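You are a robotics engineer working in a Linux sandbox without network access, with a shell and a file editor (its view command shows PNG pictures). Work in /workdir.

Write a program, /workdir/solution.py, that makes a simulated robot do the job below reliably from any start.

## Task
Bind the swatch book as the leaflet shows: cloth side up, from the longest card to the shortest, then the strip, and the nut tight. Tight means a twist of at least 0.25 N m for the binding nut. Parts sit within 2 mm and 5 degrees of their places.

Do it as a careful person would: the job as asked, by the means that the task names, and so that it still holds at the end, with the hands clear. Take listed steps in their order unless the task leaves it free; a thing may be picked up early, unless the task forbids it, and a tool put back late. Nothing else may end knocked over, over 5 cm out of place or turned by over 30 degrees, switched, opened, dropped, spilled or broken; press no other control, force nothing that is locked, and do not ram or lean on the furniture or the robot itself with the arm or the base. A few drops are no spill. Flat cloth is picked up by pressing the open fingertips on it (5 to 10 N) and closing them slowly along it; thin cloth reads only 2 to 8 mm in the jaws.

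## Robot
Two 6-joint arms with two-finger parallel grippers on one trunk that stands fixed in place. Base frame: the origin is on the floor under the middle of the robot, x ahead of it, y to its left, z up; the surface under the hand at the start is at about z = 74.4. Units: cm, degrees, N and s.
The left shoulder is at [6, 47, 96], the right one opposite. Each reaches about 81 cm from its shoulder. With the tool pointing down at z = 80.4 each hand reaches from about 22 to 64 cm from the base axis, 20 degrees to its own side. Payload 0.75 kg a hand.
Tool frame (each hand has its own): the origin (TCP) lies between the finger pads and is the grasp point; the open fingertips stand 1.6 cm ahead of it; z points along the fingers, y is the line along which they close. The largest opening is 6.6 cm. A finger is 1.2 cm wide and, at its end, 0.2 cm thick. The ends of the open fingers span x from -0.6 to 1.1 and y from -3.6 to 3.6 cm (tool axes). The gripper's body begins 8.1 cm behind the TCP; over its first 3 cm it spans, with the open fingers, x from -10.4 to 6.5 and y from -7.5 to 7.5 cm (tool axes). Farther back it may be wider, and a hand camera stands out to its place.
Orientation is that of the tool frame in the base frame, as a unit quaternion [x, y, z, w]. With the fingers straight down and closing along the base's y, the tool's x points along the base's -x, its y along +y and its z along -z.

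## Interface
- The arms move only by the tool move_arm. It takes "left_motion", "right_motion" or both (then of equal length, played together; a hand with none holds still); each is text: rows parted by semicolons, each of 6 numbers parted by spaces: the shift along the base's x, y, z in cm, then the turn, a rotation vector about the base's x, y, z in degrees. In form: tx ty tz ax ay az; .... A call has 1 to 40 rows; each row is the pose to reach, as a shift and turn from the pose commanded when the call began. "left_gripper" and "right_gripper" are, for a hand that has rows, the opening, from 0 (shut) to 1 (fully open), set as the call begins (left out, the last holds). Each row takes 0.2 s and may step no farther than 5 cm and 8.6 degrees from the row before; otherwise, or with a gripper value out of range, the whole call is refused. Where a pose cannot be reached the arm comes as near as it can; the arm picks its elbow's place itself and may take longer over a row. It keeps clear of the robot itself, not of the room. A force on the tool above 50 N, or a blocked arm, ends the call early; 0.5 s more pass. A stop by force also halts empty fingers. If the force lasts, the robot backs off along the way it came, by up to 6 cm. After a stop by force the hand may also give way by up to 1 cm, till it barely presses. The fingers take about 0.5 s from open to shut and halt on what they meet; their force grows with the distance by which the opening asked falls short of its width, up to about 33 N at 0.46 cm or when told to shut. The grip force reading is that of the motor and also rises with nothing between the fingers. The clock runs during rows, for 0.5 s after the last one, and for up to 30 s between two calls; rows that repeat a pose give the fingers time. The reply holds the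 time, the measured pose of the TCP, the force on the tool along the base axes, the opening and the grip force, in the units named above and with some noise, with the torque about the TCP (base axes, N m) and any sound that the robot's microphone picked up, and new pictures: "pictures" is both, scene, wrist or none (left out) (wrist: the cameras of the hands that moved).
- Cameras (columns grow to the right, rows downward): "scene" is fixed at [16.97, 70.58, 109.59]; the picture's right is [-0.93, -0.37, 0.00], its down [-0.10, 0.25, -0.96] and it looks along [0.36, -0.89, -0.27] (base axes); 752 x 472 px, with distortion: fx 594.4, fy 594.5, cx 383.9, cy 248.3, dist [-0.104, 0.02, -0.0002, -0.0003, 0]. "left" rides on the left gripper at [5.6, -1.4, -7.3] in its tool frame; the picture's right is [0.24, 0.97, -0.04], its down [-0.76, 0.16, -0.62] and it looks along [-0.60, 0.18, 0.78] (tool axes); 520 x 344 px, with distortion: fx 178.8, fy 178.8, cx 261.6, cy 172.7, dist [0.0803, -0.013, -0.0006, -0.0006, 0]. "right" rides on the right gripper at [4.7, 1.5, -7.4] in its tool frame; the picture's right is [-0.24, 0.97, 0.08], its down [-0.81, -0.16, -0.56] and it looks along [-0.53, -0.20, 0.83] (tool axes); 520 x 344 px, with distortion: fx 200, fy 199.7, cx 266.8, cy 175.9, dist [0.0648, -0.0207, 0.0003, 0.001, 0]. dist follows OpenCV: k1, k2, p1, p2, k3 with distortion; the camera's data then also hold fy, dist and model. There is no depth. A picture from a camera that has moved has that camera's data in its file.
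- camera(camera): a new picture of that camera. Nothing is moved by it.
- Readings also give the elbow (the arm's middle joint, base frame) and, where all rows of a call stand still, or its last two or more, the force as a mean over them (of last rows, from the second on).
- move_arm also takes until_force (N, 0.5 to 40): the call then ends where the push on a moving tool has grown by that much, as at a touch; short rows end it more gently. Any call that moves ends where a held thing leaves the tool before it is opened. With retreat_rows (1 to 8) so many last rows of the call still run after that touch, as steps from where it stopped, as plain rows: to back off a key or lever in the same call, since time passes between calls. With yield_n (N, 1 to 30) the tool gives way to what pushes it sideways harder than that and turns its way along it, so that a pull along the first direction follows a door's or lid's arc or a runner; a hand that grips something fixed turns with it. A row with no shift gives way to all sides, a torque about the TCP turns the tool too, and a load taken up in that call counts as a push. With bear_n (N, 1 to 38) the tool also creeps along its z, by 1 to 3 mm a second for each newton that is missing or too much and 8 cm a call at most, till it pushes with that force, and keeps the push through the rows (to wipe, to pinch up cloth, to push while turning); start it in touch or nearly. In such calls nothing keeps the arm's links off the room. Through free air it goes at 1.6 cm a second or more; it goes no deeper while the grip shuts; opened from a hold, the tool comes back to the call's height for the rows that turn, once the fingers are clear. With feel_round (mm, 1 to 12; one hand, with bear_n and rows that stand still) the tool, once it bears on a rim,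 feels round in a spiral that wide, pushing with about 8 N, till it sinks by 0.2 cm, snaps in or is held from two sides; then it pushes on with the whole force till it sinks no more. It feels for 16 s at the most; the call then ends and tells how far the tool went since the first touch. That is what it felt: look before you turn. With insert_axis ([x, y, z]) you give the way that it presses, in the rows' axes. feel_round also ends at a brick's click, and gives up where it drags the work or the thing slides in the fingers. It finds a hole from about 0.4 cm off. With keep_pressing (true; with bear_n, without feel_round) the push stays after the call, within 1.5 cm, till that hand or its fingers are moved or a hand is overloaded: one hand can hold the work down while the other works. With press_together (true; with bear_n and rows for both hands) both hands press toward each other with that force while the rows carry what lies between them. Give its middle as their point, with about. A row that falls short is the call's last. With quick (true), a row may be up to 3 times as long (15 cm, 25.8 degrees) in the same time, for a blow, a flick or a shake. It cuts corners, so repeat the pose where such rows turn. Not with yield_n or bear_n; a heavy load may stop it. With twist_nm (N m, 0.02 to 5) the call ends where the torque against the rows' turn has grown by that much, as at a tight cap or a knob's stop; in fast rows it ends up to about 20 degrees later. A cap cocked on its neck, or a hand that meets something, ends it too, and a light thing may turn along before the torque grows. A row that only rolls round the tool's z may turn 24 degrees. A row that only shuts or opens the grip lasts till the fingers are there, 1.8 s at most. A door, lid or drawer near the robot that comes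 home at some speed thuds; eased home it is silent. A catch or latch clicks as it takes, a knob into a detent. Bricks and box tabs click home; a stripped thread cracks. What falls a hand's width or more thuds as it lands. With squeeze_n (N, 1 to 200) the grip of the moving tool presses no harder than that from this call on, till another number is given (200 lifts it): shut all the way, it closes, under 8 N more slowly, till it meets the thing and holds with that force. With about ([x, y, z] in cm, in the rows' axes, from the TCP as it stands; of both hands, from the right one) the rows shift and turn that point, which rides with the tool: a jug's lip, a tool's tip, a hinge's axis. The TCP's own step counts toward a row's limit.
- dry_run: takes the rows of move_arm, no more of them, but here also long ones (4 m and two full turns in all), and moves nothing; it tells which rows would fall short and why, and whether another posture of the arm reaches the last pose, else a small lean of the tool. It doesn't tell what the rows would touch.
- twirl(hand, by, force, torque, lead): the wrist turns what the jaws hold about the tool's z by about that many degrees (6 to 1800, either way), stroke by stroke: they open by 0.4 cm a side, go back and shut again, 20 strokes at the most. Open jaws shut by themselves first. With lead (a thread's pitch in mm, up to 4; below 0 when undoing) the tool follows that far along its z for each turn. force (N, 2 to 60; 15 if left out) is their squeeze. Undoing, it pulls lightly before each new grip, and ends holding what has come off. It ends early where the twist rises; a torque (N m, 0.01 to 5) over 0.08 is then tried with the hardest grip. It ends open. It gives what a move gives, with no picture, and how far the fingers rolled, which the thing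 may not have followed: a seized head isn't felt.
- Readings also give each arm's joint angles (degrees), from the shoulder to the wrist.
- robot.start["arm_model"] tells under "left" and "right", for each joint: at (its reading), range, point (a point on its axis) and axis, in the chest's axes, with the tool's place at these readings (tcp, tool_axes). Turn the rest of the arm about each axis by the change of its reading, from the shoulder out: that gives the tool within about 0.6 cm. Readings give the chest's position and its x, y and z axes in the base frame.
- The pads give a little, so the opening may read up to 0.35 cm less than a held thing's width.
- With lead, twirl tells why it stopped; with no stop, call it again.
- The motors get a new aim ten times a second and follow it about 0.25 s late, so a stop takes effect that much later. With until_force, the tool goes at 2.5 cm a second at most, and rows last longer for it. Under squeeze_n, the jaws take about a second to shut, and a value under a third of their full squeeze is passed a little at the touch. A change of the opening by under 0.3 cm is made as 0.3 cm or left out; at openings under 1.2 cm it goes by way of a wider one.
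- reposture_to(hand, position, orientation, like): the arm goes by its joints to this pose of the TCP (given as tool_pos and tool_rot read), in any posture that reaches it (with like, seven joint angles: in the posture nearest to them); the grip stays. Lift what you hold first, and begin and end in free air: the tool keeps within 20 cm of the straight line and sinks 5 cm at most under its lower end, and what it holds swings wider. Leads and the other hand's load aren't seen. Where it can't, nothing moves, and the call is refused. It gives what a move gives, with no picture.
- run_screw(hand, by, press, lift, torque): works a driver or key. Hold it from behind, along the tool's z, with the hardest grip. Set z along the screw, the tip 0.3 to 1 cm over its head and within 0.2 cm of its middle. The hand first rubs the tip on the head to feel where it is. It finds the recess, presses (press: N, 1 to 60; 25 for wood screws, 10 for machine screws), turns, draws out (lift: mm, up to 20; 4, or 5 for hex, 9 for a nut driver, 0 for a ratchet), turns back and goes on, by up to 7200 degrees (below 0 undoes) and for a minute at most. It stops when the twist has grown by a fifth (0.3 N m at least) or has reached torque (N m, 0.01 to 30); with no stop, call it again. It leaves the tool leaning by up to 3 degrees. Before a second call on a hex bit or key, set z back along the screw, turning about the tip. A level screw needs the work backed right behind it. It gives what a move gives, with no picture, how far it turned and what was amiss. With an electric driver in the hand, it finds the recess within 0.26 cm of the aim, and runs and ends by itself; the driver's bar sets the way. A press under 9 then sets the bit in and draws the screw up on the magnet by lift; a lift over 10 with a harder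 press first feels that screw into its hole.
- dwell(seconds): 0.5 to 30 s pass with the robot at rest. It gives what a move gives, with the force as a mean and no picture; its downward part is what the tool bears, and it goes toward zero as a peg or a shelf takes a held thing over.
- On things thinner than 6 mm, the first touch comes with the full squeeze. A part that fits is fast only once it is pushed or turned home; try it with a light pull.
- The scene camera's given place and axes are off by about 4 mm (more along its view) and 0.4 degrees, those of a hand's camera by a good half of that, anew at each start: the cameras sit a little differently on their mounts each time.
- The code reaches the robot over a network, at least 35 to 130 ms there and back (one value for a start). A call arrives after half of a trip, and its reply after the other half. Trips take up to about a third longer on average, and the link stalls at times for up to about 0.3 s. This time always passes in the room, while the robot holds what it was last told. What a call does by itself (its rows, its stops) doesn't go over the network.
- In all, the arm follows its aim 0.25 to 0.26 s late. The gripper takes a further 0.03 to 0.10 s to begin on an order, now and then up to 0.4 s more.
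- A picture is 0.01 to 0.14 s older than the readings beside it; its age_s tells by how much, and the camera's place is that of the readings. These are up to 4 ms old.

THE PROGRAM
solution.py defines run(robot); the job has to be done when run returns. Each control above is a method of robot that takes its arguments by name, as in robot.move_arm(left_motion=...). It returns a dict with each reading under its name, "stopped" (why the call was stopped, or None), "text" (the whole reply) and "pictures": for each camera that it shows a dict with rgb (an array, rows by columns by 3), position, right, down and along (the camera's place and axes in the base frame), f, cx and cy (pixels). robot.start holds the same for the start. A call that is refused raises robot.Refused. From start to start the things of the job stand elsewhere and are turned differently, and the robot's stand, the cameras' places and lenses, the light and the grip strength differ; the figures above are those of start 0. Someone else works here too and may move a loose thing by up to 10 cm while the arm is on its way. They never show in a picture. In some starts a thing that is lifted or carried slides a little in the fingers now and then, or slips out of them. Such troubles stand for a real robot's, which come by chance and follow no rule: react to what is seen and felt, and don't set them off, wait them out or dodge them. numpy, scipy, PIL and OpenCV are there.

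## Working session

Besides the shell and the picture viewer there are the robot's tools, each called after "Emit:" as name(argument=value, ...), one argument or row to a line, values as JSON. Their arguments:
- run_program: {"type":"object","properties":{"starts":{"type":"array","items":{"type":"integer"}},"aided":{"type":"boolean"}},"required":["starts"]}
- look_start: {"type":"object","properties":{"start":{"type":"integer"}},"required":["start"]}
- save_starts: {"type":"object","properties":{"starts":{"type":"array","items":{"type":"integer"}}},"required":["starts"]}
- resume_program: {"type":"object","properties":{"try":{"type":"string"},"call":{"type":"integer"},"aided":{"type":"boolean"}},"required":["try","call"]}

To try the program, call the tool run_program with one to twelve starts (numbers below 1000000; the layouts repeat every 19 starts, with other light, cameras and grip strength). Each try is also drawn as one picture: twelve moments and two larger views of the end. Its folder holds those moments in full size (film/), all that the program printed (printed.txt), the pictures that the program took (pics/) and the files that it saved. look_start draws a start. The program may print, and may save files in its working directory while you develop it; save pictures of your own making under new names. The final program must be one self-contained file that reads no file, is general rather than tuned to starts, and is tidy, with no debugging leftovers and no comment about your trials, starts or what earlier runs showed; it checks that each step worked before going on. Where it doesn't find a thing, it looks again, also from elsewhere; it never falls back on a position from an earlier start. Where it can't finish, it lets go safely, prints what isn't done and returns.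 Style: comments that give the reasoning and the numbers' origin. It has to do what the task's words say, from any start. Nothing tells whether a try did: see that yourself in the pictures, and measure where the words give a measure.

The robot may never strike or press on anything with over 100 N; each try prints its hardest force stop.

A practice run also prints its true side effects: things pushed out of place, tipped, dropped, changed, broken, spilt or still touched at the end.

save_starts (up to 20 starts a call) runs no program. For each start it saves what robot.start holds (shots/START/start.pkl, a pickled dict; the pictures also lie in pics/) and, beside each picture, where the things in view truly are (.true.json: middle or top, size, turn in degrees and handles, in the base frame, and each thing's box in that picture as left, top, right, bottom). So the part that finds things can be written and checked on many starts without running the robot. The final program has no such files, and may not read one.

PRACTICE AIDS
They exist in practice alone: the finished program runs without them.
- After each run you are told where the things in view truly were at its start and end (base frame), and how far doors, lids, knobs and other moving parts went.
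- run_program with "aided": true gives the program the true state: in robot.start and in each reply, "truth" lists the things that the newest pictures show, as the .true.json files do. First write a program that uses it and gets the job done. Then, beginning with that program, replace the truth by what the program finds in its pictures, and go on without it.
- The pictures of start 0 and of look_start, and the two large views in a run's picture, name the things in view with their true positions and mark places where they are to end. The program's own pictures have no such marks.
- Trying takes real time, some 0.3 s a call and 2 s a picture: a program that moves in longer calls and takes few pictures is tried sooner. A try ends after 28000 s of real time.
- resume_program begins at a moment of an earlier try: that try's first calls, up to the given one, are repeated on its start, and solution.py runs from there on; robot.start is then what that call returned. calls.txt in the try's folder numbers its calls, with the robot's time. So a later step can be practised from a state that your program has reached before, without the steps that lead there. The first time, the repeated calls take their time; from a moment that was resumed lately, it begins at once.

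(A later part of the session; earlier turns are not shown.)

```bash
cd /workdir && cat src/p5.py src/p6.py
```

```text
TABLE_GREY = 170


def unevenness(colours):
    return cv2.morphologyEx(np.log(colours + 15), cv2.MORPH_GRADIENT, np.ones((3, 3))).max(-1)


def balance_colours(arm, views, z):
    """Scale a camera's channels so that the table, most of what is plain in its view, is a standard grey."""
    points = grid((36, -50), (62, 50), z, 1)
    samples = [v.colours(points)[v.sees(points) & (unevenness(v.colours(points)) < .06)] for v in views]
    arm.balance = TABLE_GREY / np.median(np.concatenate(samples), 0)
    for view in views:
        view.smooth *= arm.balance


def consensus(views, points, measure=View.colours, best=5):
    """The median of a measure over those views that see each point best; zero where none sees it."""
    values = np.array([measure(v, points) for v in views])
    detail = np.array([v.sees(points) * (v.eye[2] - points[..., 2]) / norm(v.eye - points) ** 2 for v in views])
    used = (detail > 0) & (detail >= np.sort(detail, 0)[-best:][0])
    ranked = np.sort(np.where(used[..., None], values, np.inf), 0)
    middle = np.take_along_axis(ranked, used.sum(0)[None, ..., None] // 2, 0)[0]
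    return np.where(np.isfinite(middle), middle, 0)


def brassiness(colours):
    """Near 0.5 for brass, 0 for what is grey, and low for what is red or dark."""
    red, green, blue = np.moveaxis(colours, -1, 0)
    return (np.minimum(red, green) - blue) / (red + 25)


def blur(image, sigma):
    return cv2.GaussianBlur(image.astype(np.float32), (0, 0), sigma)


def shifted(image, offset):
    return np.roll(image, -np.round(offset).astype(int), (0, 1))


def peaks(score, radius, least):
    top = (score >= cv2.dilate(score, np.ones((2 * radius + 1,) * 2))) & (score > least)
    return sorted(zip(*np.nonzero(top)), key=lambda cell: -score[cell])


def nearest_views(views, point, count=6):
    return sorted((v for v in views if v.sees(point)), key=lambda v: norm(v.eye - point))[:count]


def find_back(views, z):
    """The back is a dark rectangle with a brighter table on all four sides and brass posts at one end."""
    points = grid(MAP_LOW, MAP_HIGH, z, 2)
    light = blur(np.log(consensus(views, points).max(-1) + 20), 1)
    rim = rectangle(-BACK_LENGTH / 2, BACK_LENGTH / 2, BACK_HALF, ANY)[::5]
    yaws, scores = np.arange(0, 180, 6) * DEG, []
    for yaw in yaws:
        inner, outer = (np.array([shifted(light, 2 * p[:2]) for p in apply(at(yaw=yaw), rim[:, :3] + d * rim[:, 6:9])])
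                        for d in (-1.2, 1.2))
        scores.append(np.percentile(outer, 20, 0) - np.percentile(inner, 90, 0))
    found = []
    for cell in peaks(np.max(scores, 0), 8, .15)[:4]:
        ends = [at(*points[cell], yaws[np.argmax(scores, 0)[cell]] + turn) @ at(BACK_LENGTH / 2 - BACK_HEAD)
                for turn in (0, np.pi)]
        for T in ends:
            back = Part('back', 1., T)
            for radii in ((14, 10, 6, 4), (3, 2, 2)):
                back.T, growth, share, _ = fit(back.T, back.edges, views, [1, 1, 1, 1e-4, 1e-4, .1, .05], radii)
                back.scale *= 1 + growth
            posts = apply(back.T, [[0, y * back.scale, h] for y, _ in HOLES for h in (.5, 1, 1.5, 2)])
            brass = np.mean([brassiness(v.colours(posts)).mean() for v in nearest_views(views, posts[0])] or [0])
            if share > .6 and brass > .07 and abs(back.scale - 1) < .2:
                found.append((brass, back))
    print('back', [(round(float(b), 2), round(p.scale, 3)) for b, p in found])  #DBG
    return max(found, key=lambda f: f[0])[1] if found else None


def whiteness(colours):
    return np.log(colours[..., 1:].mean(-1) + 15)


def sightings(view, z, scale):
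    """Likely parts in one picture, as (score, kind, pose on the level z).

    A hole is darker than the whole of a ring round it. Cards and strip show three in a row, the nut one in brass.
    """
    image, valid, points = view.from_above(z, 1.9)
    grey = blur(whiteness(image), .1 * MAP_RES)
    ring = circle([0, 0, 0], .62 * MAP_RES, ANY, 16)[:, :2]
    spots = (np.min([shifted(grey, p) for p in ring], 0) - grey) * valid
    wide, yaws, rows = cv2.dilate(spots, np.ones((3, 3))), np.arange(0, 180, 4) * DEG, []
    for yaw in yaws:
        step = at(yaw=yaw)[:2, 1] * HOLES[1][0] * scale * MAP_RES
        rows.append(np.min([spots, shifted(wide, step), shifted(wide, -step)], 0)
                    + .03 * (spots + shifted(spots, step) + shifted(spots, -step)))
    row, turn = np.max(rows, 0), yaws[np.argmax(rows, 0)]
    brass = brassiness(image)
    nut = 2 * spots * np.clip(np.sort([shifted(brass, 1.2 * p) for p in ring], 0)[4], 0, .4)
    return ([(row[c], 'plate', at(*points[c], turn[c])) for c in peaks(row, MAP_RES, .06)]
            + [(nut[c], 'nut', at(*points[c])) for c in peaks(nut, MAP_RES, .2)])


def along_ray(T, eye, views, holes):
    """Slide a sighting along its ray to where the other views see its holes too."""
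    ray = (eye - T[:3, 3]) / (eye[2] - T[2, 3])
    poses = [at(*ray * dz) @ T for dz in np.arange(-2.2, 3.5, .15)]
    probes = np.array([[[x, y + v, 0] for x, v in ((0, 0), (.6, 0), (-.6, 0), (0, .6), (0, -.6))] for y in holes])
    points = np.array([apply(P, probes) for P in poses])
    score = 0
    for view in views:
        grey = whiteness(view.colours(points))
        score = score + (np.clip(grey[..., 1:].min(2) - grey[..., 0], 0, 1) * view.sees(points[..., 0, :])).sum(1)
    return poses[np.argmax(score)]


def contrast(views, points, step):
    """How much the colour differs between the two sides of each point."""
    def measure(view, points):
        return norm(np.log((15 + view.colours(points + step)) / (15 + view.colours(points - step))))[..., None]
    return consensus(views, points, measure, 3)[..., 0]


def length_scores(T, scale, views):
    """For each card length: the contrast at its tail and along its sides, against that within its cloth."""
    x = np.arange(CLOTH - .7, HEAD - max(CARD_LENGTHS) - .5, -.1)
    points = apply(T, scale * np.array([[[u, y, 0] for y in np.linspace(-HALF, HALF, 9)] for u in x]))
    across = np.median(contrast(views, points[:, 1:-1], .2 * T[:3, 0]), 1) + .04
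    sides = contrast(views, points[:, [0, -1]], .3 * T[:3, 1]) + .04
    return np.array([np.log(across[np.abs(x - tail - RIM) < .45].max() / across[x > tail + 1].max())
                     + np.log(np.percentile(sides[x > tail], 30, 0)).mean() for tail in HEAD - np.array(CARD_LENGTHS)])


def identify(kind, T, eye, scale, views):
    """What a sighting may be, as a list of (merit, part). A card may point either way from its holes."""
    part, near = Part('nut' if kind == 'nut' else 'strip', scale, T), nearest_views(views, T[:3, 3])
    part.T = along_ray(T, eye, near, [0] if kind == 'nut' else [y * scale for y, _ in HOLES])
    spread = [.3, .3, .3, .03, .03, .1, 1e-5]
    red, _, blue = np.median(consensus(near, apply(part.T, [[x, y, 0] for x in (-.7, .7) for y in (-1, 1)])), 0)
    options = [(0, part)]
    # A card's head is white, the strip is brown.
    if kind == 'plate' and blue > .86 * red and blue > .5 * TABLE_GREY:
        options = []
        for turn in (0, np.pi):
            card = Part('card', scale, part.T @ at(yaw=turn), min(CARD_LENGTHS))
            T = level(fit(card.T, card.edges, near, spread, (4, 3, 2))[0])
            scores = length_scores(T, scale, views)
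            options.append((scores.max() / 10, Part('card', scale, T, CARD_LENGTHS[scores.argmax()])))
    found = []
    for score, part in options:
        T, _, share, _ = fit(part.T, part.edges, near, spread, (4, 3, 2, 2))
        part.T = squared(T)
        part.share = share  #DBG
        if share + score > .56:
            found.append((share + score, part))
    return found


def find_parts(views, z, scale):
    """The loose parts in these views, by name. Each name and each place goes to its best claimant."""
    found, parts = [], {}
    for _, kind, T, eye in sorted((s + (v.eye,) for v in views for s in sightings(v, z, scale)), key=lambda s: -s[0]):
        if all(norm(np.cross(part.T[:3, 3] - eye, unit(T[:3, 3] - eye))) > .6 or merit < .7 for merit, part in found):
            found += identify(kind, T, eye, scale, views)
    for merit, part in sorted(found, key=lambda f: -f[0]):
        if part.name not in parts and all(norm(part.T[:3, 3] - p.T[:3, 3]) > 2.2 * scale for p in parts.values()):
            parts[part.name] = part
            part.merit = merit  #DBG
    return parts


def distances(mask):
    return cv2.distanceTransform(mask.astype(np.uint8), cv2.DIST_L2, 5) / 2


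class Table:
    """Maps, 2 cells per cm, of the room on the table and of how high things may stand."""

    def __init__(self, views, back, loose):
        def measure(view, points):
            colours = view.colours(points)
            return np.dstack([unevenness(colours), np.ptp(np.log(colours + 15), axis=-1), colours.mean(-1) / TABLE_GREY])

        self.z = back.T[2, 3] - back.thick
        self.points = grid(MAP_LOW, MAP_HIGH, self.z, 2)
        x = self.points[:, 0, 0]
        gaps = np.min([part.gap(self.points) for part in loose], 0)
        edge, tint, light = np.moveaxis(consensus(views, self.points, measure), -1, 0)
        bare = (edge < .14) & (tint < .18) & (np.abs(light - 1) < .5) & (gaps > 0) | (back.gap(self.points) < 1.2)
        # Blank paper looks like table. The leaflets stand beyond the parts, behind their own lower edge.
        far = x > x[(gaps < 3).any(1)].max()
        bare[far] = np.minimum.accumulate(bare[far])
        count, patch = cv2.connectedComponents(bare.astype(np.uint8), connectivity=4)
        bare &= (np.bincount(patch[gaps < 9], minlength=count) > 200)[patch]
        self.room = distances(bare) - distances(~bare)
        # Unknown things may rise as steeply as a leaflet. The rests are low, and before the table is nothing.
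        self.heights = np.where(gaps < 4, 2., np.minimum(3 - 2 * self.room, gaps - 2))
        self.heights[bare | ~np.maximum.accumulate(bare)] = 0

    @staticmethod
    def read(values, points):
        cell = np.clip((2 * (points[..., :2] - MAP_LOW)).round().astype(int), 0, np.subtract(values.shape, 1))
        return values[cell[..., 0], cell[..., 1]]

    def clearance(self, part, places, others):
        room = np.min([self.room] + [other.gap(self.points) - 1 for other in others], 0)
        marks = [[x, y, 0] for x in np.linspace(part.tail, part.head, 2 + int(part.length / 2.5))
                 for y in (-part.half, 0, part.half)]
        return self.read(room, apply(places, marks)).min(-1)

    def places(self, part, others):
        """Poses in which the part can lie on the table: the roomiest of each block of 3 cm, 3 cm and 3 turns."""
        step = 6 if part.kind in ('card', 'back') else 10
        shifts = grid((20, -54), (65, 54), self.z + part.thick, 1).reshape(15, 3, 36, 3, 3).swapaxes(1, 2)
        found = []
        for yaws in np.arange(0, 360, step).reshape(-1, 3):
            T = np.tile([at(yaw=yaw * DEG) for yaw in yaws], (15 * 36, 9, 1, 1, 1))
            T[..., :3, 3] = shifts.reshape(-1, 9, 1, 3)
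            T = T.reshape(-1, 27, 4, 4)
            room = self.clearance(part, T, others)
            found.append(T[np.arange(len(T)), room.argmax(1)][room.max(1) > -.6])
        return np.concatenate(found)

    def crowding(self, tools, others):
        """A cost of tool poses for how deep the hand's body would dip into what stands about."""
        heights = self.heights.copy()
        for back in (part for part in others if part.kind == 'back'):
            heights[back.gap(self.points) < .5] = 2
            heights[norm(self.points - back.T[:3, 3]) < 3] = back.thick + POST_HEIGHT * back.scale
        body = apply(tools, HAND)
        return 3 * np.maximum(self.z + self.read(heights, body) + .5 - body[..., 2], 0).max(-1)


# Outermost points of the hand (tool axes): knuckles, rail, motor block and camera.
HAND = np.array([[x, side * y, z] for side in (1, -1) for x, y, z in (
    (0, 5.5, -2.2), (0, 7.5, -4.3), (-2.5, 7.5, -7), (2.5, 7.5, -7), (-10.4, 2, -8.5), (-7, 2, -8.5), (6.5, 2, -6.5))])
FLIP = pose(turn=(np.pi, 0, 0))
TIP, PAD = 1.6, .3
REGRASP, HOPELESS = 4, 60


def grasp(part, back=0., lean=0., turn=0.):
    """The tool's pose in the part's frame."""
    if part.kind == 'back':
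        height, bite = (POST_HEIGHT - .9) * part.scale, .8
    elif part.kind == 'card':
        height, bite = -part.thick / 2, .55
    elif part.kind == 'nut':
        height, bite = -.55 * part.scale, .55 - .5 * abs(np.sin(lean))
    else:
        height, bite = -part.thick / 2, part.thick / 2 - .1 - .5 * abs(np.sin(lean))
    return at(-back, 0, height, turn) @ pitch(lean) @ FLIP @ at(-PAD / 2 if part.kind == 'nut' else -PAD, 0, bite - TIP)


def span(part, G):
    """The part's width between the fingers, and the opening to come down with."""
    if part.kind == 'back':
        return .55 * part.scale, 1.9
    width = 2 * (part.half if abs(G[1, 1]) > .7 else part.head)
    return width, min(width + 1.3, OPENING)


def fingertips(tool, opening):
    return apply(tool, [[x, side * (opening / 2 + .3), TIP] for x in (-.25, .8) for side in (1, -1)])


def tightness(room):
    return np.where(room > -.6, np.maximum(2 - room, 0) ** 2, np.inf)


class Routes:
    """All ways to bring a part somewhere, directly or by laying it on the table and taking it anew.

    Costs are arrays by (place, arm, grasp).
    """

    def __init__(self, part, others, arms, table):
        self.part, self.arms, self.table = part, arms, table
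        backs = np.arange(.3, -part.tail - .8, 2.4) if part.kind == 'card' else [0]
        turns = {'card': (0, 180), 'strip': (0, 90, 180, 270), 'nut': range(0, 360, 30),
                 'back': (0, 60, 90, 120, 180, 240, 270, 300)}[part.kind]
        leans = {'back': np.arange(-42, 43, 7), 'nut': np.arange(-30, 31, 10)}.get(part.kind, np.arange(-36, 37, 6))
        back, lean, turn = np.reshape(np.meshgrid(backs, leans, turns), (3, -1))
        self.grasps = np.array([grasp(part, *g) for g in zip(back, lean * DEG, turn * DEG)])
        own = (lean / 20) ** 2
        # On the bare table a leaning finger gets only a corner on a card's edge.
        flat = (lean / 5) ** 2 * (part.kind == 'card')
        # A card is threaded held at its holes, with the camera ahead of it. The nut is put on upright.
        self.final = np.where({'card': (back > 1) | (turn > 0), 'nut': lean}.get(part.kind, 0), np.inf, 0)
        self.first = self.effort(part.T[None], others)[0] + own + self.jostle(others)
        if part.T[2, 3] < table.z + 1.2:
            self.first += flat
        self.places = table.places(part, [other for other in others if other.kind != 'back'])
        self.laying = self.effort(self.places, others)
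        detour = norm(self.places[:, :3, 3] - part.T[:3, 3]) / 30
        self.taking = self.laying + own + flat + REGRASP + detour[:, None, None]

    def effort(self, places, others):
        tools = places[:, None] @ self.grasps
        return np.stack([arm.strain(tools) for arm in self.arms], 1) + self.table.crowding(tools, others)[:, None]

    def jostle(self, others):
        """A cost of grasps whose fingers come down close to other parts, or where they were stopped before."""
        tips = np.array([fingertips(self.part.T @ G, span(self.part, G)[1]) for G in self.grasps])
        gaps = [other.gap(tips) for other in others] + [norm(tips - point) - .6 for point in self.part.snags]
        return 3 * np.clip(.6 - np.array(gaps), 0, 1.5).max(-1).sum(0)

    def best(self, ending, others):
        """The cheapest route, given the costs of ending by (goal, arm, grasp).

        Returns its cost and its first leg: the arm, the grasp, and the place on the table or else the goal's number.
        """
        room = tightness(self.table.clearance(self.part, self.places, others))
        ahead = direct = ending.min(0) + self.final
        for _ in range(2):
            via = self.laying + (room + (self.taking + ahead).min((1, 2)))[:, None, None]
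            ahead = np.minimum(direct, via.min(0))
        a, g = np.unravel_index((self.first + ahead).argmin(), ahead.shape)
        place = self.places[via[:, a, g].argmin()] if ahead[a, g] < direct[a, g] else None
        return (self.first + ahead)[a, g], self.arms[a], self.grasps[g], place, ending[:, a, g].argmin()


def seats(part, back):
    """The part's poses at the tip of the post, in the back's frame."""
    count = {'card': 1, 'strip': 2, 'nut': 12}[part.kind]
    return np.array([at(0, 0, POST_HEIGHT * back.scale + part.thick, 2 * np.pi * i / count) for i in range(count)])


def holds(back, places, helper, turner, table):
    """Poses of the shut fingertips on the tail of the longest card, and their costs by (place, pose)."""
    options = np.array([at(-14.5 * back.scale, -1.8 * np.sin(yaw), THICK['card'], yaw) @ pitch(-lean * DEG)
                        @ at(yaw=turn) @ FLIP @ at(-PAD, 0, -TIP)
                        for yaw in np.arange(-105, 106, 15) * DEG for lean in (15, 25, 33) for turn in (0, np.pi)])
    tools = places[:, None] @ options
    # Seen from above, the two forearms stay 20 cm apart where they can; 15 is what wrists and hands need.
    shares = np.array([[.7], [.85], [1]])
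    mine = helper.shoulder + shares * helper.wrist(tools)[:, :, None]
    other = turner.shoulder + shares * (places[:, None, None, :3, 3] - turner.shoulder)
    apart = norm((mine[:, :, None] - other[:, :, :, None])[..., :2]).min((2, 3))
    # The turning hand's rail sweeps 7.9 cm round the post.
    sweep = norm(apply(options, HAND)[..., :2]).min(1) - 7.9
    return options, helper.strain(tools) + table.crowding(tools, []) + tightness(np.minimum(apart / 2 - 8, sweep - 1.3))


def upright_strain(arm, places):
    return arm.strain(places[:, None] @ np.array([at(z=3, yaw=yaw) @ FLIP for yaw in (0, np.pi)])).min(1)


def screwing_cost(back, places, turner, helper, table):
    return upright_strain(turner, places) + holds(back, places, helper, turner, table)[1].min(1)


def ending_costs(routes, back):
    """Costs of bringing a part onto the post, by (seat, arm, grasp)."""
    return routes.effort(back.T @ at(z=-1.5) @ seats(routes.part, back), [])


def work_place(back, loose, arms, table):
    """Where the back should lie so that the whole job costs least."""
    own = Routes(back, loose, arms, table)
    routes = [Routes(part, [other for other in loose if other is not part], arms, table) for part in loose]
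    places = np.r_[back.T[None], own.places]
    either = np.max([upright_strain(arm, places) for arm in arms], 0)
    fixed = (np.minimum(screwing_cost(back, places, *arms, table), screwing_cost(back, places, *arms[::-1], table))
             + np.r_[0, tightness(table.clearance(back, own.places, loose))])
    totals = {}
    for k in {0, *np.argsort(fixed + np.minimum(either, 4))[:30]}:
        moved = Part('back', back.scale, places[k])
        costs = [r.best(ending_costs(r, moved), [moved] + loose[i + 1:])[0] for i, r in enumerate(routes)]
        totals[k] = sum(costs) + fixed[k] + (k and own.best(own.effort(places[k][None], []), loose)[0] + REGRASP)
    return places[min(totals, key=totals.get)]
```

```bash
cd /workdir && head -c 28000 src/p7.py
```

```text
ORDER = ['card %d' % (i + 1) for i in range(len(CARD_LENGTHS))] + ['strip', 'nut']
SURVEY = ((26, 36, 96, 0, 0), (40, 38, 96, 0, 0), (49, 26, 96, 0, 12), (46, 10, 95, -15, 15), (36, 0, 94, 0, 0),
          (24, 10, 94, 0, 0), (38, 14, 88, 60, 15), (36, 18, 88, -80, -15), (40, 20, 89, -160, 0))


def refit(part, T, view, spread, anchor=None):
    """Fit a part in one picture, searching wider while its edges aren't found. None if they never are."""
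    tries = []
    for radii in ((5, 3, 2, 2), (12, 8, 5, 3, 2, 2), (24, 16, 12, 8, 5, 3, 2, 2)):
        tries.append(fit(T, part.edges, [view], spread + [1e-5], radii, anchor))
        if tries[-1][2] > .8:
            break
    T, _, share, count = max(tries, key=lambda t: t[2] + .03 * (t is tries[0]))
    part.note = '%.2f %d /%d' % (share, count, len(tries))  #DBG
    return T if share > .45 and count > 12 else None


class Job:
    def __init__(self, robot):
        self.robot = robot
        self.arms = [Arm(robot, name) for name in ('right', 'left')]
        self.arm, self.back, self.table = self.arms[0], None, None
        self.loose, self.undone, self.free_twists = {}, list(ORDER), []

    # Moving about

    @staticmethod
    def parked(arm):
        return at(24, 34 * arm.side, 96) @ DOWN

    def rise(self, arm, height=8):
        gap = self.table.z + height + TIP - arm.tool[2, 3] if self.table else 0
        if gap > 1:
            arm.move(at(z=gap) @ arm.tool, step=1.5)

    def travel(self, arm, goal, height=8, **options):
        """Go over everything on the table to a pose."""
        self.rise(arm, height)
        gap = max(self.table.z + height + TIP - goal[2, 3], 0)
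        arm.swing(at(z=gap) @ goal, **options)
        if gap:
            arm.move(goal)

    def park(self, arm):
        if norm((arm.tool - self.parked(arm))[:3, 3]) > 3:
            self.rise(arm)
            arm.swing(self.parked(arm))

    def use(self, arm):
        """One arm works at a time; the other waits aside."""
        self.park(self.other(arm))
        self.arm = arm

    def other(self, arm):
        return self.arms[arm is self.arms[0]]

    # Looking

    def survey(self, shift=0.):
        views = []
        for arm in self.arms:
            self.use(arm)
            self.rise(arm)
            for x, y, z, yaw, lean in SURVEY:
                arm.move(at(x + shift, (y - shift) * arm.side, z, yaw * arm.side * DEG) @ pitch(-lean * DEG) @ DOWN,
                         opening=OPENING)
                views.append(arm.look())
        return views

    def set_up(self):
        """Calibrate the arms on the scene itself, then find the parts and the room on the table."""
        views = [View(arm, self.robot.start['pictures'][arm.name]) for arm in self.arms]
        for arm in self.arms:
            arm.reposture(self.parked(arm))
        views += self.survey()
        for arm in self.arms:
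            find_fingers(arm, [v for v in views if v.arm is arm])
        z = np.median(calibrate(self.arms, views, match_views(views, 76))[:, 2])
        for arm in self.arms:
            balance_colours(arm, [v for v in views if v.arm is arm], z - 2)
        for shift in (0, 3, -3):
            views += self.survey(shift) if shift else []
            self.back = find_back(views, z - 1.5)
            found = find_parts(views, z, self.back.scale) if self.back else {}
            if len(found) == len(ORDER):
                self.loose = {name: found[name] for name in ORDER}
                self.table = Table(views, self.back, self.others(self.back))
                return
        raise Failed('not all parts were found')

    def others(self, part):
        return [other for other in [self.back, *self.loose.values()] if other is not part]

    def track(self, part, view):
        """Bring a lying part's pose up to date. One picture tells little about its height."""
        if part is self.back:
            part.T = at(z=self.table.z + part.thick - part.T[2, 3]) @ part.T
        T = refit(part, part.T, view, [.5, .5, .03, .004, .004, .05])
        print('  track', part.name, T is not None and six(inv(part.T) @ T)[[0, 1, 2, 5]], part.note)  #DBG
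        if T is None:
            snap(part.name + ' lost', view, [part])  #DBG
            raise Lost(part)
        part.T = squared(T)

    def in_hand(self, part):
        """Measure how the part sits in the fingers. Returns the view, with what the part hides ruled out."""
        view = self.arm.look()
        spread = [.3, .2, .05, .002, .002, 1e-4] if part.kind == 'nut' else [.3, .1, .2, .02, .1, .03]
        T = refit(part, view.tool @ part.held, view, spread, view.tool @ at(PAD, 0, 1))
        print('  hand', T is not None and six(inv(view.tool @ part.held) @ T), part.note, self.arm.width)  #DBG
        if T is None:
            snap(part.name + ' not in hand', view, [part])  #DBG
            raise Failed('the %s is not seen in the hand' % part.name)
        part.T, part.held = T, inv(view.tool) @ T
        view.hide(part.corners(), 4)
        return view

    def look_round(self, point):
        """Pictures of a place from four sides, as near to that as the better placed arm gets."""
        arm = min(self.arms, key=lambda a: norm(a.shoulder - point) - 6 * (a is self.arm))
        self.use(arm)
        outward = point - arm.shoulder
        centre = at(*point[:2], self.table.z + 14, np.arctan2(outward[1], outward[0]) + 40 * DEG * arm.side)
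        views = []
        for x, y in ((-7, -6), (-7, 6), (0, 5), (0, -5)):
            self.travel(arm, centre @ at(x, y) @ pitch(-12 * DEG) @ DOWN, opening=OPENING)
            views.append(arm.look())
        return views

    def search(self, part):
        """Find a part anew: first round its last place, then all over the table."""
        views = []
        for shift in (None, 0, 3):
            views += self.look_round(part.T[:3, 3]) if shift is None else self.survey(shift)
            if part is self.back:
                found = find_back(views, self.table.z + part.thick)
            else:
                found = find_parts(views, self.table.z + 1.5, part.scale).get(part.name)
            print('search', part.name, shift, found and six(found.T))  #DBG
            if found and all(norm(found.T[:3, 3] - other.T[:3, 3]) > 1 for other in self.others(part)):
                part.T = found.T
                return
        raise Failed('the %s is nowhere to be seen' % part.name)

    # Handling

    def floor(self, part, points):
        """The height of what lies under a part at these points."""
        bottom = part.corners()[:, 2].min()
        tops = [bottom if bottom < self.table.z + .3 else self.table.z]
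        under = [(other, other.T) for other in self.others(part)]
        under += [(layer, self.back.T @ at(z=layer.height)) for layer in self.back.layers]
        return max(tops + [T[2, 3] for other, T in under
                           if other.gap(points, T).min() < .5 and T[2, 3] < part.T[2, 3] - .2])

    def pick(self, part, G):
        arm, (width, opening) = self.arm, span(part, G)
        self.travel(arm, at(z=6) @ part.T @ G, opening=opening)
        for height in (3, 1.9 if part is self.back else 1.4):
            self.track(part, arm.look())
            arm.move(at(z=height) @ part.T @ G)
        self.track(part, arm.look())
        snap(part.name + ' hover', View(arm, arm.reply['pictures'][arm.name]), [part])  #DBG
        # Where a card lies flat on something, the fingertips stop just over that and then press on it lightly.
        goal = part.T @ G
        tips = fingertips(goal, width)
        lack = max(self.floor(part, tips) - tips[:, 2].min() - .15, 0) * (part.kind == 'card')
        goal = at(z=lack) @ goal
        arm.settle(at(z=.35) @ goal, (.2, .1, .2), 3)
        arm.move(goal, step=1, learn=False)
        print('  err', six(inv(goal) @ arm.tool)[:3], arm.reply[arm.name + '_force'], 'lack %.2f' % lack)  #DBG
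        if arm.tool[2, 3] > goal[2, 3] + .45:
            part.snags += list(fingertips(goal, opening))
            raise Failed('the fingers did not get down beside the ' + part.name)
        arm.grip(0, 6, squeeze_n=20)
        if not width - .4 < arm.width < width + .3:
            part.snags += list(fingertips(goal, opening)[:1])
            raise Failed('the fingers missed the ' + part.name)
        part.held = inv(arm.tool) @ part.T

    def lift(self, part):
        self.arm.move(at(z=5) @ self.arm.tool, step=1.5)
        view = self.in_hand(part)
        snap(part.name + ' lifted', view, [part])  #DBG

    def let_go(self, part):
        self.arm.grip(self.arm.width + .9)
        part.held = None
        self.arm.move(at(z=5) @ self.arm.tool, step=1.5)

    def lay(self, part, T):
        arm = self.arm
        self.travel(arm, at(z=5) @ T @ inv(part.held), 12 if part is self.back else 8)
        self.in_hand(part)
        goal = T @ inv(part.held)
        goal = at(z=max(self.table.z - fingertips(goal, arm.width)[:, 2].min(), 0)) @ goal
        arm.move(at(z=1.5) @ goal)
        arm.move(at(z=.05) @ goal, step=.5, learn=False)
        part.T = at(*(arm.tool @ part.held)[:2, 3], T[2, 3], yaw_of(arm.tool @ part.held))
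        self.let_go(part)
        self.track(part, arm.look())
        snap(part.name + ' laid', View(arm, arm.reply['pictures'][arm.name]), [part])  #DBG

    def over_post(self, part, seat, z, x=0.):
        """The tool's pose that has the held part's underside z over the tip of the post."""
        return self.back.T @ at(x, 0, z) @ seat @ inv(part.held)

    def above(self, part, seat):
        return (inv(self.back.T @ seat) @ self.arm.tool @ part.held)[2, 3]

    def sight(self, part):
        """Measure the held part and the book in one picture, so that the camera's errors cancel."""
        self.track(self.back, self.in_hand(part))

    def thread(self, part, seat):
        """Peck at the post till the middle hole takes it. The soft arm bears a miss with under 10 N."""
        arm = self.arm
        self.travel(arm, self.over_post(part, seat, 2.5, -4))
        self.sight(part)
        arm.move(self.over_post(part, seat, .9, -2))
        self.sight(part)
        for _ in range(10):
            arm.move(self.over_post(part, seat, .6), learn=False)
            self.sight(part)
            arm.settle(self.over_post(part, seat, .3), (.07, .07, .2), 4)
            for depth in (-.5, -.9):
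                arm.move(self.over_post(part, seat, depth), step=.25, learn=False)
                print('  peck', (inv(self.back.T @ seat) @ arm.tool @ part.held)[:3, 3], arm.reply[arm.name + '_force'])  #DBG
                if not -.5 < self.above(part, seat) < -.1:
                    break
            self.sight(part)
            snap(part.name + ' pecked', View(arm, arm.reply['pictures'][arm.name]), [part, self.back]); compare(self, part)  #DBG
            if self.nut_holds(part) if part.kind == 'nut' else self.above(part, seat) < -.45:
                return
        raise Failed('the %s did not go onto the post' % part.name)

    def nut_holds(self, nut):
        """Pull lightly: a nut that has caught the thread takes the book's head along."""
        arm, low = self.arm, self.arm.tool
        arm.move(at(z=.8) @ low, step=.3, learn=False)
        view, rise = self.in_hand(nut), arm.tool[2, 3] - low[2, 3]
        T = refit(self.back, at(z=rise / 2) @ self.back.T, view, [.2, .2, 1, .004, .03, .02])
        print('  pull %.2f' % rise, T is not None and six(inv(self.back.T) @ T), self.back.note); compare(self, nut)  #DBG
        if T is None or T[2, 3] - self.back.T[2, 3] < rise / 2:
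            return False
        arm.move(at(z=-.1 - rise) @ arm.tool, step=.3, learn=False)
        return True

    def lower(self, part, seat):
        """Slide a part down the post and over the side pins, till the fingertips nearly meet the stack."""
        arm = self.arm
        overhang = max(part.thick, -fingertips(inv(part.held), arm.width)[:, 2].min())
        end = self.back.stack + overhang + .2 - seat[2, 3]
        start = self.above(part, seat)
        for z in np.linspace(start, end, int(max(start - end, 0) / .9) + 2)[1:]:
            for _ in range(4):
                arm.move(self.over_post(part, seat, z), step=.4, learn=False)
                print('  down %.2f %.2f' % (z, self.above(part, seat) - z))  #DBG
                if self.above(part, seat) < z + .4:
                    break
                # It has come down on the side pins: ease off and line it up again.
                arm.move(self.over_post(part, seat, min(self.above(part, seat) + .3, -.5)), learn=False)
                self.sight(part)

    def on_post(self, part):
        return part is not self.back and norm((part.T - self.back.T)[:2, 3]) < .6

    def seated(self, part):
        """Whether a part is on the post and lies square on the layer under it. The nut is still to be run down."""
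        off = inv(self.back.T @ at(z=self.back.stack + part.thick)) @ part.T
        turn = wrap(2 * yaw_of(off)) / 2 if part.kind == 'strip' else yaw_of(off)
        print('  seat', six(off))  #DBG
        return self.on_post(part) and (part.kind == 'nut' or off[2, 3] < .4 and max(tilt_of(off), abs(turn)) < 5 * DEG)

    def inspect(self, part):
        """Measure the book and a part just put on it. Two pictures 5 cm apart give the heights."""
        arm, back = self.arm, self.back
        views = [arm.look()]
        arm.move(at(-2, 4.5 * arm.side, 1) @ arm.tool)
        views.append(arm.look())
        snap(part.name + ' seat', views[0], [part, back])  #DBG
        fits = [fit(at(z=z) @ part.T, part.edges, views, [.3, .3, .5, .1, .1, .1, 1e-5], (8, 5, 3, 2, 2)) for z in (0, .7)]
        part.T, _, share, _ = max(fits, key=lambda f: f[2])
        print('  inspect %.2f' % share)  #DBG
        if share < .45:
            raise Lost(part)
        for view in views:
            view.hide(part.corners(), 3)
        back.T = level(fit(back.T, back.edges, views, [.3, .3, .1, .004, .004, .05, 1e-5])[0])
        compare(self, part)  #DBG

    def recover(self, part, failure):
        """Get clear, put down what is still held, and find again whatever may have moved."""
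        arm = self.arm
        arm.grip(None)
        if part.held is not None:
            part.T = arm.tool @ part.held
        if part.held is None or arm.width < .15:
            part.held = None
            arm.grip(max(arm.width + .9, 2))
        self.rise(arm, 10)
        arm.reposture(arm.reading)
        if part.held is not None:
            self.put_down(part)
        else:
            self.search(part)
        if isinstance(failure, Lost) and failure.part is not part:
            self.search(failure.part)

    def put_down(self, part):
        others = self.others(part)
        places = self.table.places(part, others)
        tools = places @ inv(part.held)
        costs = (self.arm.strain(tools) + self.table.crowding(tools, others)
                 + tightness(self.table.clearance(part, places, others)) + norm(places[:, :3, 3] - part.T[:3, 3]) / 30)
        self.lay(part, places[costs.argmin()])

    def take(self, part, place=None):
        """Plan a part's way to the post or to a place, and pick it up for the first leg of that way.

        Returns where on the table that leg ends, if it does, and else the number of the seat to make for.
        """
        others = self.others(part)
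        routes = Routes(part, others, self.arms, self.table)
        ending = ending_costs(routes, self.back) if place is None else routes.effort(place[None], [])
        cost, arm, G, via, goal = routes.best(ending, others)
        print(part.name, 'leg %.1f' % cost, arm.name, six(G @ FLIP), via is not None and six(via), 'call', len(self.robot.log))  #DBG
        if cost > HOPELESS:
            raise Failed('the %s is out of reach' % part.name)
        self.use(arm)
        self.pick(part, G)
        return via, goal

    def shift_book(self, place):
        """One leg of the back's way to its work place. Tells whether it is there."""
        via, _ = self.take(self.back, place)
        self.lift(self.back)
        self.lay(self.back, place if via is None else via)
        return via is None

    def add(self, part):
        """One leg of a part's way onto the book. Tells whether it is seated."""
        if self.on_post(part) and self.seated(part):
            return True
        via, goal = self.take(part)
        if self.on_post(part):
            seat = min(seats(part, self.back), key=lambda T: norm(rotvec(inv(self.back.T @ T) @ part.T)))
        else:
            self.lift(part)
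            if via is not None:
                self.lay(part, via)
                return False
            seat = seats(part, self.back)[goal]
            self.thread(part, seat)
        if part.kind == 'nut':
            part.T = self.arm.tool @ part.held
        else:
            self.lower(part, seat)
            part.T = self.back.T @ at(0, 0, self.back.stack + part.thick, yaw_of(seat))
        self.let_go(part)
        self.inspect(part)
        return self.seated(part)

    def persist(self, part, step):
        """Repeat a step till it tells that it is through, and recover from what goes wrong on the way."""
        failure = None
        for _ in range(9):
            try:
                if failure:
                    self.recover(part, failure)
                failure = None
                if step(part):
                    return
            except (Failed, self.robot.Refused) as error:
                print('Trying again:', error)
                tell(self.robot, 'swatch', 'binding'); print('call', len(self.robot.log))  #DBG
                failure = error
        raise Failed('the %s could not be brought to its place' % part.name)

    # The nut

    def hold_book(self, helper):
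        """Press the shut fingertips on the book's tail so that it can't turn with the nut."""
        options, costs = holds(self.back, self.back.T[None], helper, self.other(helper), self.table)
        H = options[costs.argmin()]
        print('hold %.1f' % costs.min(), six(H @ FLIP))  #DBG
        self.use(helper)
        self.travel(helper, at(z=4) @ self.back.T @ H, opening=0)
        self.track(self.back, helper.look())
        helper.settle(at(z=1) @ self.back.T @ H, (.2, .2, .2))
        for z in (.4, 0, -.3, -.6, -.9):
            goal = at(z=z) @ self.back.T @ H
            helper.move(goal, learn=False)
            print('  press', z, helper.tool[:3, 3] - goal[:3, 3], helper.reply[helper.name + '_force'])  #DBG
            if helper.tool[2, 3] > goal[2, 3] + .4:
                return
        raise Failed('the holding hand did not meet the book')

    def stroke_start(self, arm, nut):
        """The roll at which strokes begin, so that the motor block stays away from the holding hand."""
        rolls = np.arange(-165, 166, 15) * DEG
        q = arm.joints_for(nut.T @ grasp(nut))
        tools = np.array([arm.true_pose(np.r_[q[:5], roll]) for roll in rolls])
        apart = norm(apply(tools, HAND)[:, :, None] - apply(self.other(arm).tool, HAND)).min((1, 2))
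        merit = apart - self.table.crowding(tools, [])
        count = round(STROKE / (15 * DEG))
        return rolls[np.argmax([merit[i:i + count + 1].min() for i in range(len(rolls) - count)])]

    def stroke(self, arm):
        """Turn the gripped nut by one stroke. Returns the twist that it took, beyond the wrist's own friction."""
        turned, twists = 0, [0, 0]
        while turned < STROKE - DEG and np.mean(twists[-2:]) < TIGHT:
            step = min((30 if twists[-1] < .12 else 10) * DEG, STROKE - turned)
            torque = arm.roll(step, 8 * DEG)
            turned += step
            if len(self.free_twists) < 16:
                self.free_twists.append(torque)
            twists.append(torque - np.median(self.free_twists))
        print('  twists', np.array(twists[2:]), '%.2f' % np.median(self.free_twists), arm.width)  #DBG
        return np.mean(twists[-2:])

    def run_down(self, arm, nut):
        """Turn the nut clockwise, stroke by stroke, till it is tight."""
        start, (width, opening) = self.stroke_start(arm, nut), span(nut, FLIP)

        def goal():
            T = self.back.T @ at(z=nut.height)
            return T @ grasp(nut, turn=arm.joints_for(T @ grasp(nut))[5] - start)

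        home = self.back.stack
        arm.roll(start - arm.q[5], 20 * DEG)
        self.travel(arm, at(z=2.5) @ goal(), opening=opening)
        for _ in range(40):
            self.track(self.back, arm.look())
            compare(self, nut); _ % 8 or snap('stroke', View(arm, arm.reply['pictures'][arm.name]), [self.back])  #DBG
            arm.settle(goal(), (.1, .1, .15), 3)
            arm.grip(0, 5, squeeze_n=200)
            if abs(arm.width - width) > .45:
                raise Failed('the fingers missed the nut')
            twist = self.stroke(arm)
            arm.grip(opening, 2)
            if twist >= TIGHT:
                return
            nut.height = max(nut.height - PITCH * STROKE / (2 * np.pi), home)
            arm.roll(start - arm.q[5], 20 * DEG)
        raise Failed('the nut did not get tight')

    def tighten(self, nut):
        """Put the nut on and screw it down while the other hand holds the book. Tells whether it is home."""
        if not self.add(nut):
            return False
        back = self.back
        arm = min(self.arms, key=lambda a: screwing_cost(back, back.T[None], a, self.other(a), self.table)[0])
        nut.height = nut.T[2, 3] - back.T[2, 3]
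        back.layers.append(nut)
        try:
            self.hold_book(self.other(arm))
            self.arm = arm
            self.run_down(arm, nut)
        finally:
            back.layers.pop()
            nut.T = back.T @ at(z=nut.height)
            arm.grip(span(nut, FLIP)[1])
            self.park(arm)
            self.use(arm)
        self.travel(arm, at(z=5) @ nut.T @ grasp(nut), opening=OPENING)
        self.inspect(nut)
        print('  nut over strip %.2f' % (nut.T[2, 3] - nut.thick - back.T[2, 3] - back.stack))  #DBG
        return self.on_post(nut) and nut.T[2, 3] - nut.thick < back.T[2, 3] + back.stack + .35

    def run(self):
        self.set_up()
        place = work_place(self.back, self.others(self.back), self.arms, self.table)
        if not np.allclose(place, self.back.T):
            self.persist(self.back, lambda _: self.shift_book(place))
        for name in ORDER:
            part = self.loose[name]
            self.persist(part, self.tighten if name == 'nut' else self.add)
            part.height = self.back.stack + part.thick
            self.back.layers.append(self.loose.pop(name))
            self.undone.remove(name)


PITCH = .1
STROKE, TIGHT = 120 * DEG, .38


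def run(robot):
    job = Job(robot)
    try:
        job.run()
        print('The swatch book is bound.')
    except (Failed, robot.Refused) as error:
        print('Stopped, because %s. Not done: %s.' % (error, ', '.join(job.undone)))
    for arm in (job.arm, job.other(job.arm)):
        job.park(arm)
```

```bash
cd /workdir && cat dev/mk.sh dev/dbg.py dev/m.py dev/lg.py dev/off.py dev/sv.py; ls runs runs/025_start0 | head -120; df -h . | tail -1
```

```text
cd /workdir; cat src/p*.py dev/dbg.py "$@" dev/rec.py > solution.py
np.set_printoptions(precision=2, suppress=True, linewidth=200)
_N=[0]
def snap(tag,view,parts=(),S=2):
    im=cv2.resize(view.rgb,None,fx=S,fy=S,interpolation=cv2.INTER_CUBIC)
    for p in parts:
        X=apply(p.T,p.edges(apply(inv(p.T),view.eye))[:,:3]); uv=view.project(X)
        for u,ok in zip(((uv+.5)*S).astype(int),view.sees(X)):
            if 0<=u[0]<im.shape[1] and 0<=u[1]<im.shape[0]: im[u[1],u[0]]=(0,255,0) if ok else (255,0,255)
    _N[0]+=1; cv2.putText(im,'%d %s'%(_N[0],tag),(5,im.shape[0]-10),0,.9,(255,255,0),2); cv2.imwrite('d%03d.jpg'%_N[0],im[...,::-1],[1,93])
def six(T): return np.r_[T[:3,3],rotvec(T)/DEG]
def truth_parts(T):
    out={}; LEN=dict(green=16.5,cream=14.5,red=12.5,grey=10.5,purple=8.5,black=6.5)
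    s=[t['size'][1]/18.4 for t in T if t['name']=='swatch book back'][0]
    for t in T:
        k=t['name'].split()[0]; c=t['centre']; M=at(*c,(t['yaw']+90)*DEG)
        if t['name']=='swatch book back': out['back']=Part('back',s,M@at(s*7.3,0,-1.7*s),18.4)
        elif k in LEN and 'swatch' in t['name']: out[k]=Part('card',s,M@at(s*(LEN[k]/2-1.3),0,.15),LEN[k])
        elif t['name']=='binding strip': out['strip']=Part('strip',s,M@at(0,0,.4*s),2.6)
        elif t['name']=='binding nut': out['nut']=Part('nut',s,M@at(0,0,.7*s),2.5)
    return out
def tell(robot,*names):
    for n,kw,r in robot.log[::-1]:
        if r.get('truth'):
            print('   truth',[(t['name'][:11],t['centre'],t['yaw'],t['tilt']) for t in r['truth'] if any(k in t['name'] for k in names)]); return

import builtins as _b, re as _re
_LOG=[]
def print(*a):
    t=_re.sub(' +',' ',' '.join(str(x) for x in a)); _LOG.append(t)
    if 'REC' in globals(): open('log.txt','a').write(t+'\n')
    else: _b.print(*a)
def verdict(rec):
    T={}
    for n,kw,r in rec.log:
        for t in r.get('truth',[]): T[t['name']]=t
    o=''
    if T:
        P=truth_parts(list(T.values())); b=P.pop('back'); h=0
        for k in ('green','cream','red','grey','purple','black','strip','nut'):
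            h+=P[k].thick; d=(inv(b.T)@P[k].T)[:3,3]-[0,0,h]
            if norm(d)>.25: o+=' %s OFF %s'%(k,d.round(1) if norm(d)<3 else '')
    _b.print('VERDICT',o or 'ok',[l[14:60] for l in _LOG if l.startswith('Trying')][:5],[l[:110] for l in _LOG if l.startswith(('Stopped','The swatch'))])

def compare(job,part):
    T={t['name']:t for n,kw,r in job.robot.log for t in r.get('truth',[])}
    if not T: return
    P={p.name:p for p in truth_parts(list(T.values())).values()}
    print('   true',(inv(P['back'].T)@P[part.name].T)[:3,3],'seen',(inv(job.back.T)@part.T)[:3,3],'book',(job.back.T-P['back'].T)[:3,3])
import sys,glob,cv2
from mont import mont
d=glob.glob(f'/workdir/runs/{sys.argv[1]}*')[0]; N=sys.argv[2:]
ims=[cv2.imread(f'{d}/d{int(n):03d}.jpg')[...,::-1] for n in N]
k=1 if len(N)==1 else .75 if len(N)<=4 else .5
mont([cv2.resize(i,None,fx=k,fy=k,interpolation=cv2.INTER_AREA) for i in ims],'/workdir/v/a.png',1 if k==1 else 2 if k==.75 else 3)
import pickle,sys,glob
L=pickle.load(open(glob.glob(f'/workdir/runs/{sys.argv[1]}*/log.pkl')[0],'rb'))
for i in range(int(sys.argv[2]),min(int(sys.argv[3]),len(L))):
    n,kw,r=L[i]; h='left' if 'left_motion' in kw or kw.get('hand')=='left' else 'right'
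    print(i,h[0],'%.0f'%r['clock'],r[h+'_tool_pos'],'F',r[h+'_force'],'w',r[h+'_gripper_width'],(r['stopped'] or '')[:60],[l[:80] for l in r['text'].split('\n') if 'sound' in l or 'hear' in l] or '',*[(t['name'][:9],t['centre'],t['yaw'],t['tilt']) for t in r.get('truth',[]) if r['pictures'] and any(k in t['name'] for k in sys.argv[4:])])
import pickle,glob,sys,time
sys.path.insert(0,'/workdir/dev')
from mont import mont
for _f in sorted(glob.glob('/workdir/src/p*.py')): exec(compile(open(_f).read(),_f,'exec'))
np.set_printoptions(precision=2, suppress=True, linewidth=200)
class Fake:
    def __init__(s,st): s.start=st
def loadrun(d):
    L=pickle.load(open(glob.glob(f'/workdir/runs/{d}*/log.pkl')[0],'rb')); r=Fake(L[0][2]); A=[Arm(r,n) for n in ('right','left')]; V=[]
    for k,(n,kw,rep) in enumerate(L):
        for a in A:
            if a.name+'_tool_pos' in rep: a.read(rep)
            if a.name in rep.get('pictures',{}): v=View(a,rep['pictures'][a.name]); v.truth=rep.get('truth'); v.call=k; v.width=a.width; V.append(v)
    return L,A,V
from off import *
import os
from lay import layout
exec(open('/workdir/dev/dbg.py').read())
def load(k):
    L,A,V=loadrun('02?_start%d'%(k+38)); f='/workdir/v/cal_%d.pkl'%k
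    if not os.path.exists(f):
        sh=[find_fingers(a,[v for v in V if v.arm is a]) for a in A]; P=calibrate(A,V,match_views(V,76))
        pickle.dump(([a.errors for a in A],P,sh),open(f,'wb'))
    E,P,sh=pickle.load(open(f,'rb'))
    for a,e in zip(A,E): a.errors=e
    for v in V: v.place()
    T={}
    for n,kw,r in L:
        for t in r.get('truth',[]): T[t['name'],tuple(t['centre'])]=t
    load.things=list(T.values()); load.sh=sh
    return A,V,truth_parts(load.things),P
if __name__=='__main__':
    ims=[]
    for k in range(19):
        t0=time.time(); A,V,T,P=load(k); tz=T['back'].T[2,3]-T['back'].thick
        E=np.array([fit(p.T,p.edges,V,[1,1,.5,.01,.01,.1,.03])[0][:3,3]-p.T[:3,3] for p in T.values()])
        print(k,len(P),'%.2f'%(np.median(P[:,2])-tz),np.array(load.sh),E.mean(0),E.std(0),'%.1fs'%(time.time()-t0))
        g=grid(MAP_LOW,MAP_HIGH,tz+E[:,2].mean(),3)
        C=np.array([np.where(v.sees(g)[...,None],v.colours(g),np.nan) for v in V]); ims.append(np.nan_to_num(np.nanmedian(C,0)).astype(np.uint8)[::-1,::-1])
    mont(ims,'/workdir/v/a.png',4)
runs:
002_start0
003_start0
003_start1
004_start0
005_start0
005_start3
005_start7
006_start19
006_start22
006_start26
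006_start32
007_start3
008_start3
009_start9
010_start13
011_start13
012_start13
013_start13
014_start32
015_start32
016_start32
017_start32
018_start32
019_start32
020_start32
021_start38
021_start39
021_start40
021_start41
021_start42
021_start43
021_start44
021_start45
021_start46
021_start47
022_start48
022_start49
022_start50
022_start51
022_start52
022_start53
022_start54
022_start55
022_start56
023_start0
024_start0
025_start0

runs/025_start0:
calls.txt
d001.jpg
d002.jpg
d003.jpg
d004.jpg
d005.jpg
d006.jpg
d007.jpg
d008.jpg
d009.jpg
d010.jpg
d011.jpg
d012.jpg
d013.jpg
d014.jpg
d015.jpg
d016.jpg
d017.jpg
d018.jpg
d019.jpg
d020.jpg
d021.jpg
d022.jpg
d023.jpg
d024.jpg
d025.jpg
d026.jpg
d027.jpg
d028.jpg
d029.jpg
d030.jpg
d031.jpg
d032.jpg
d033.jpg
d034.jpg
d035.jpg
d036.jpg
d037.jpg
d038.jpg
d039.jpg
d040.jpg
d041.jpg
d042.jpg
d043.jpg
d044.jpg
d045.jpg
d046.jpg
d047.jpg
d048.jpg
d049.jpg
d050.jpg
d051.jpg
d052.jpg
d053.jpg
d054.jpg
d055.jpg
d056.jpg
d057.jpg
d058.jpg
d059.jpg
d060.jpg
d061.jpg
d062.jpg
d063.jpg
d064.jpg
d065.jpg
d066.jpg
d067.jpg
d068.jpg
d069.jpg
/dev/vda        252G  3.6G   78G   5% /
```

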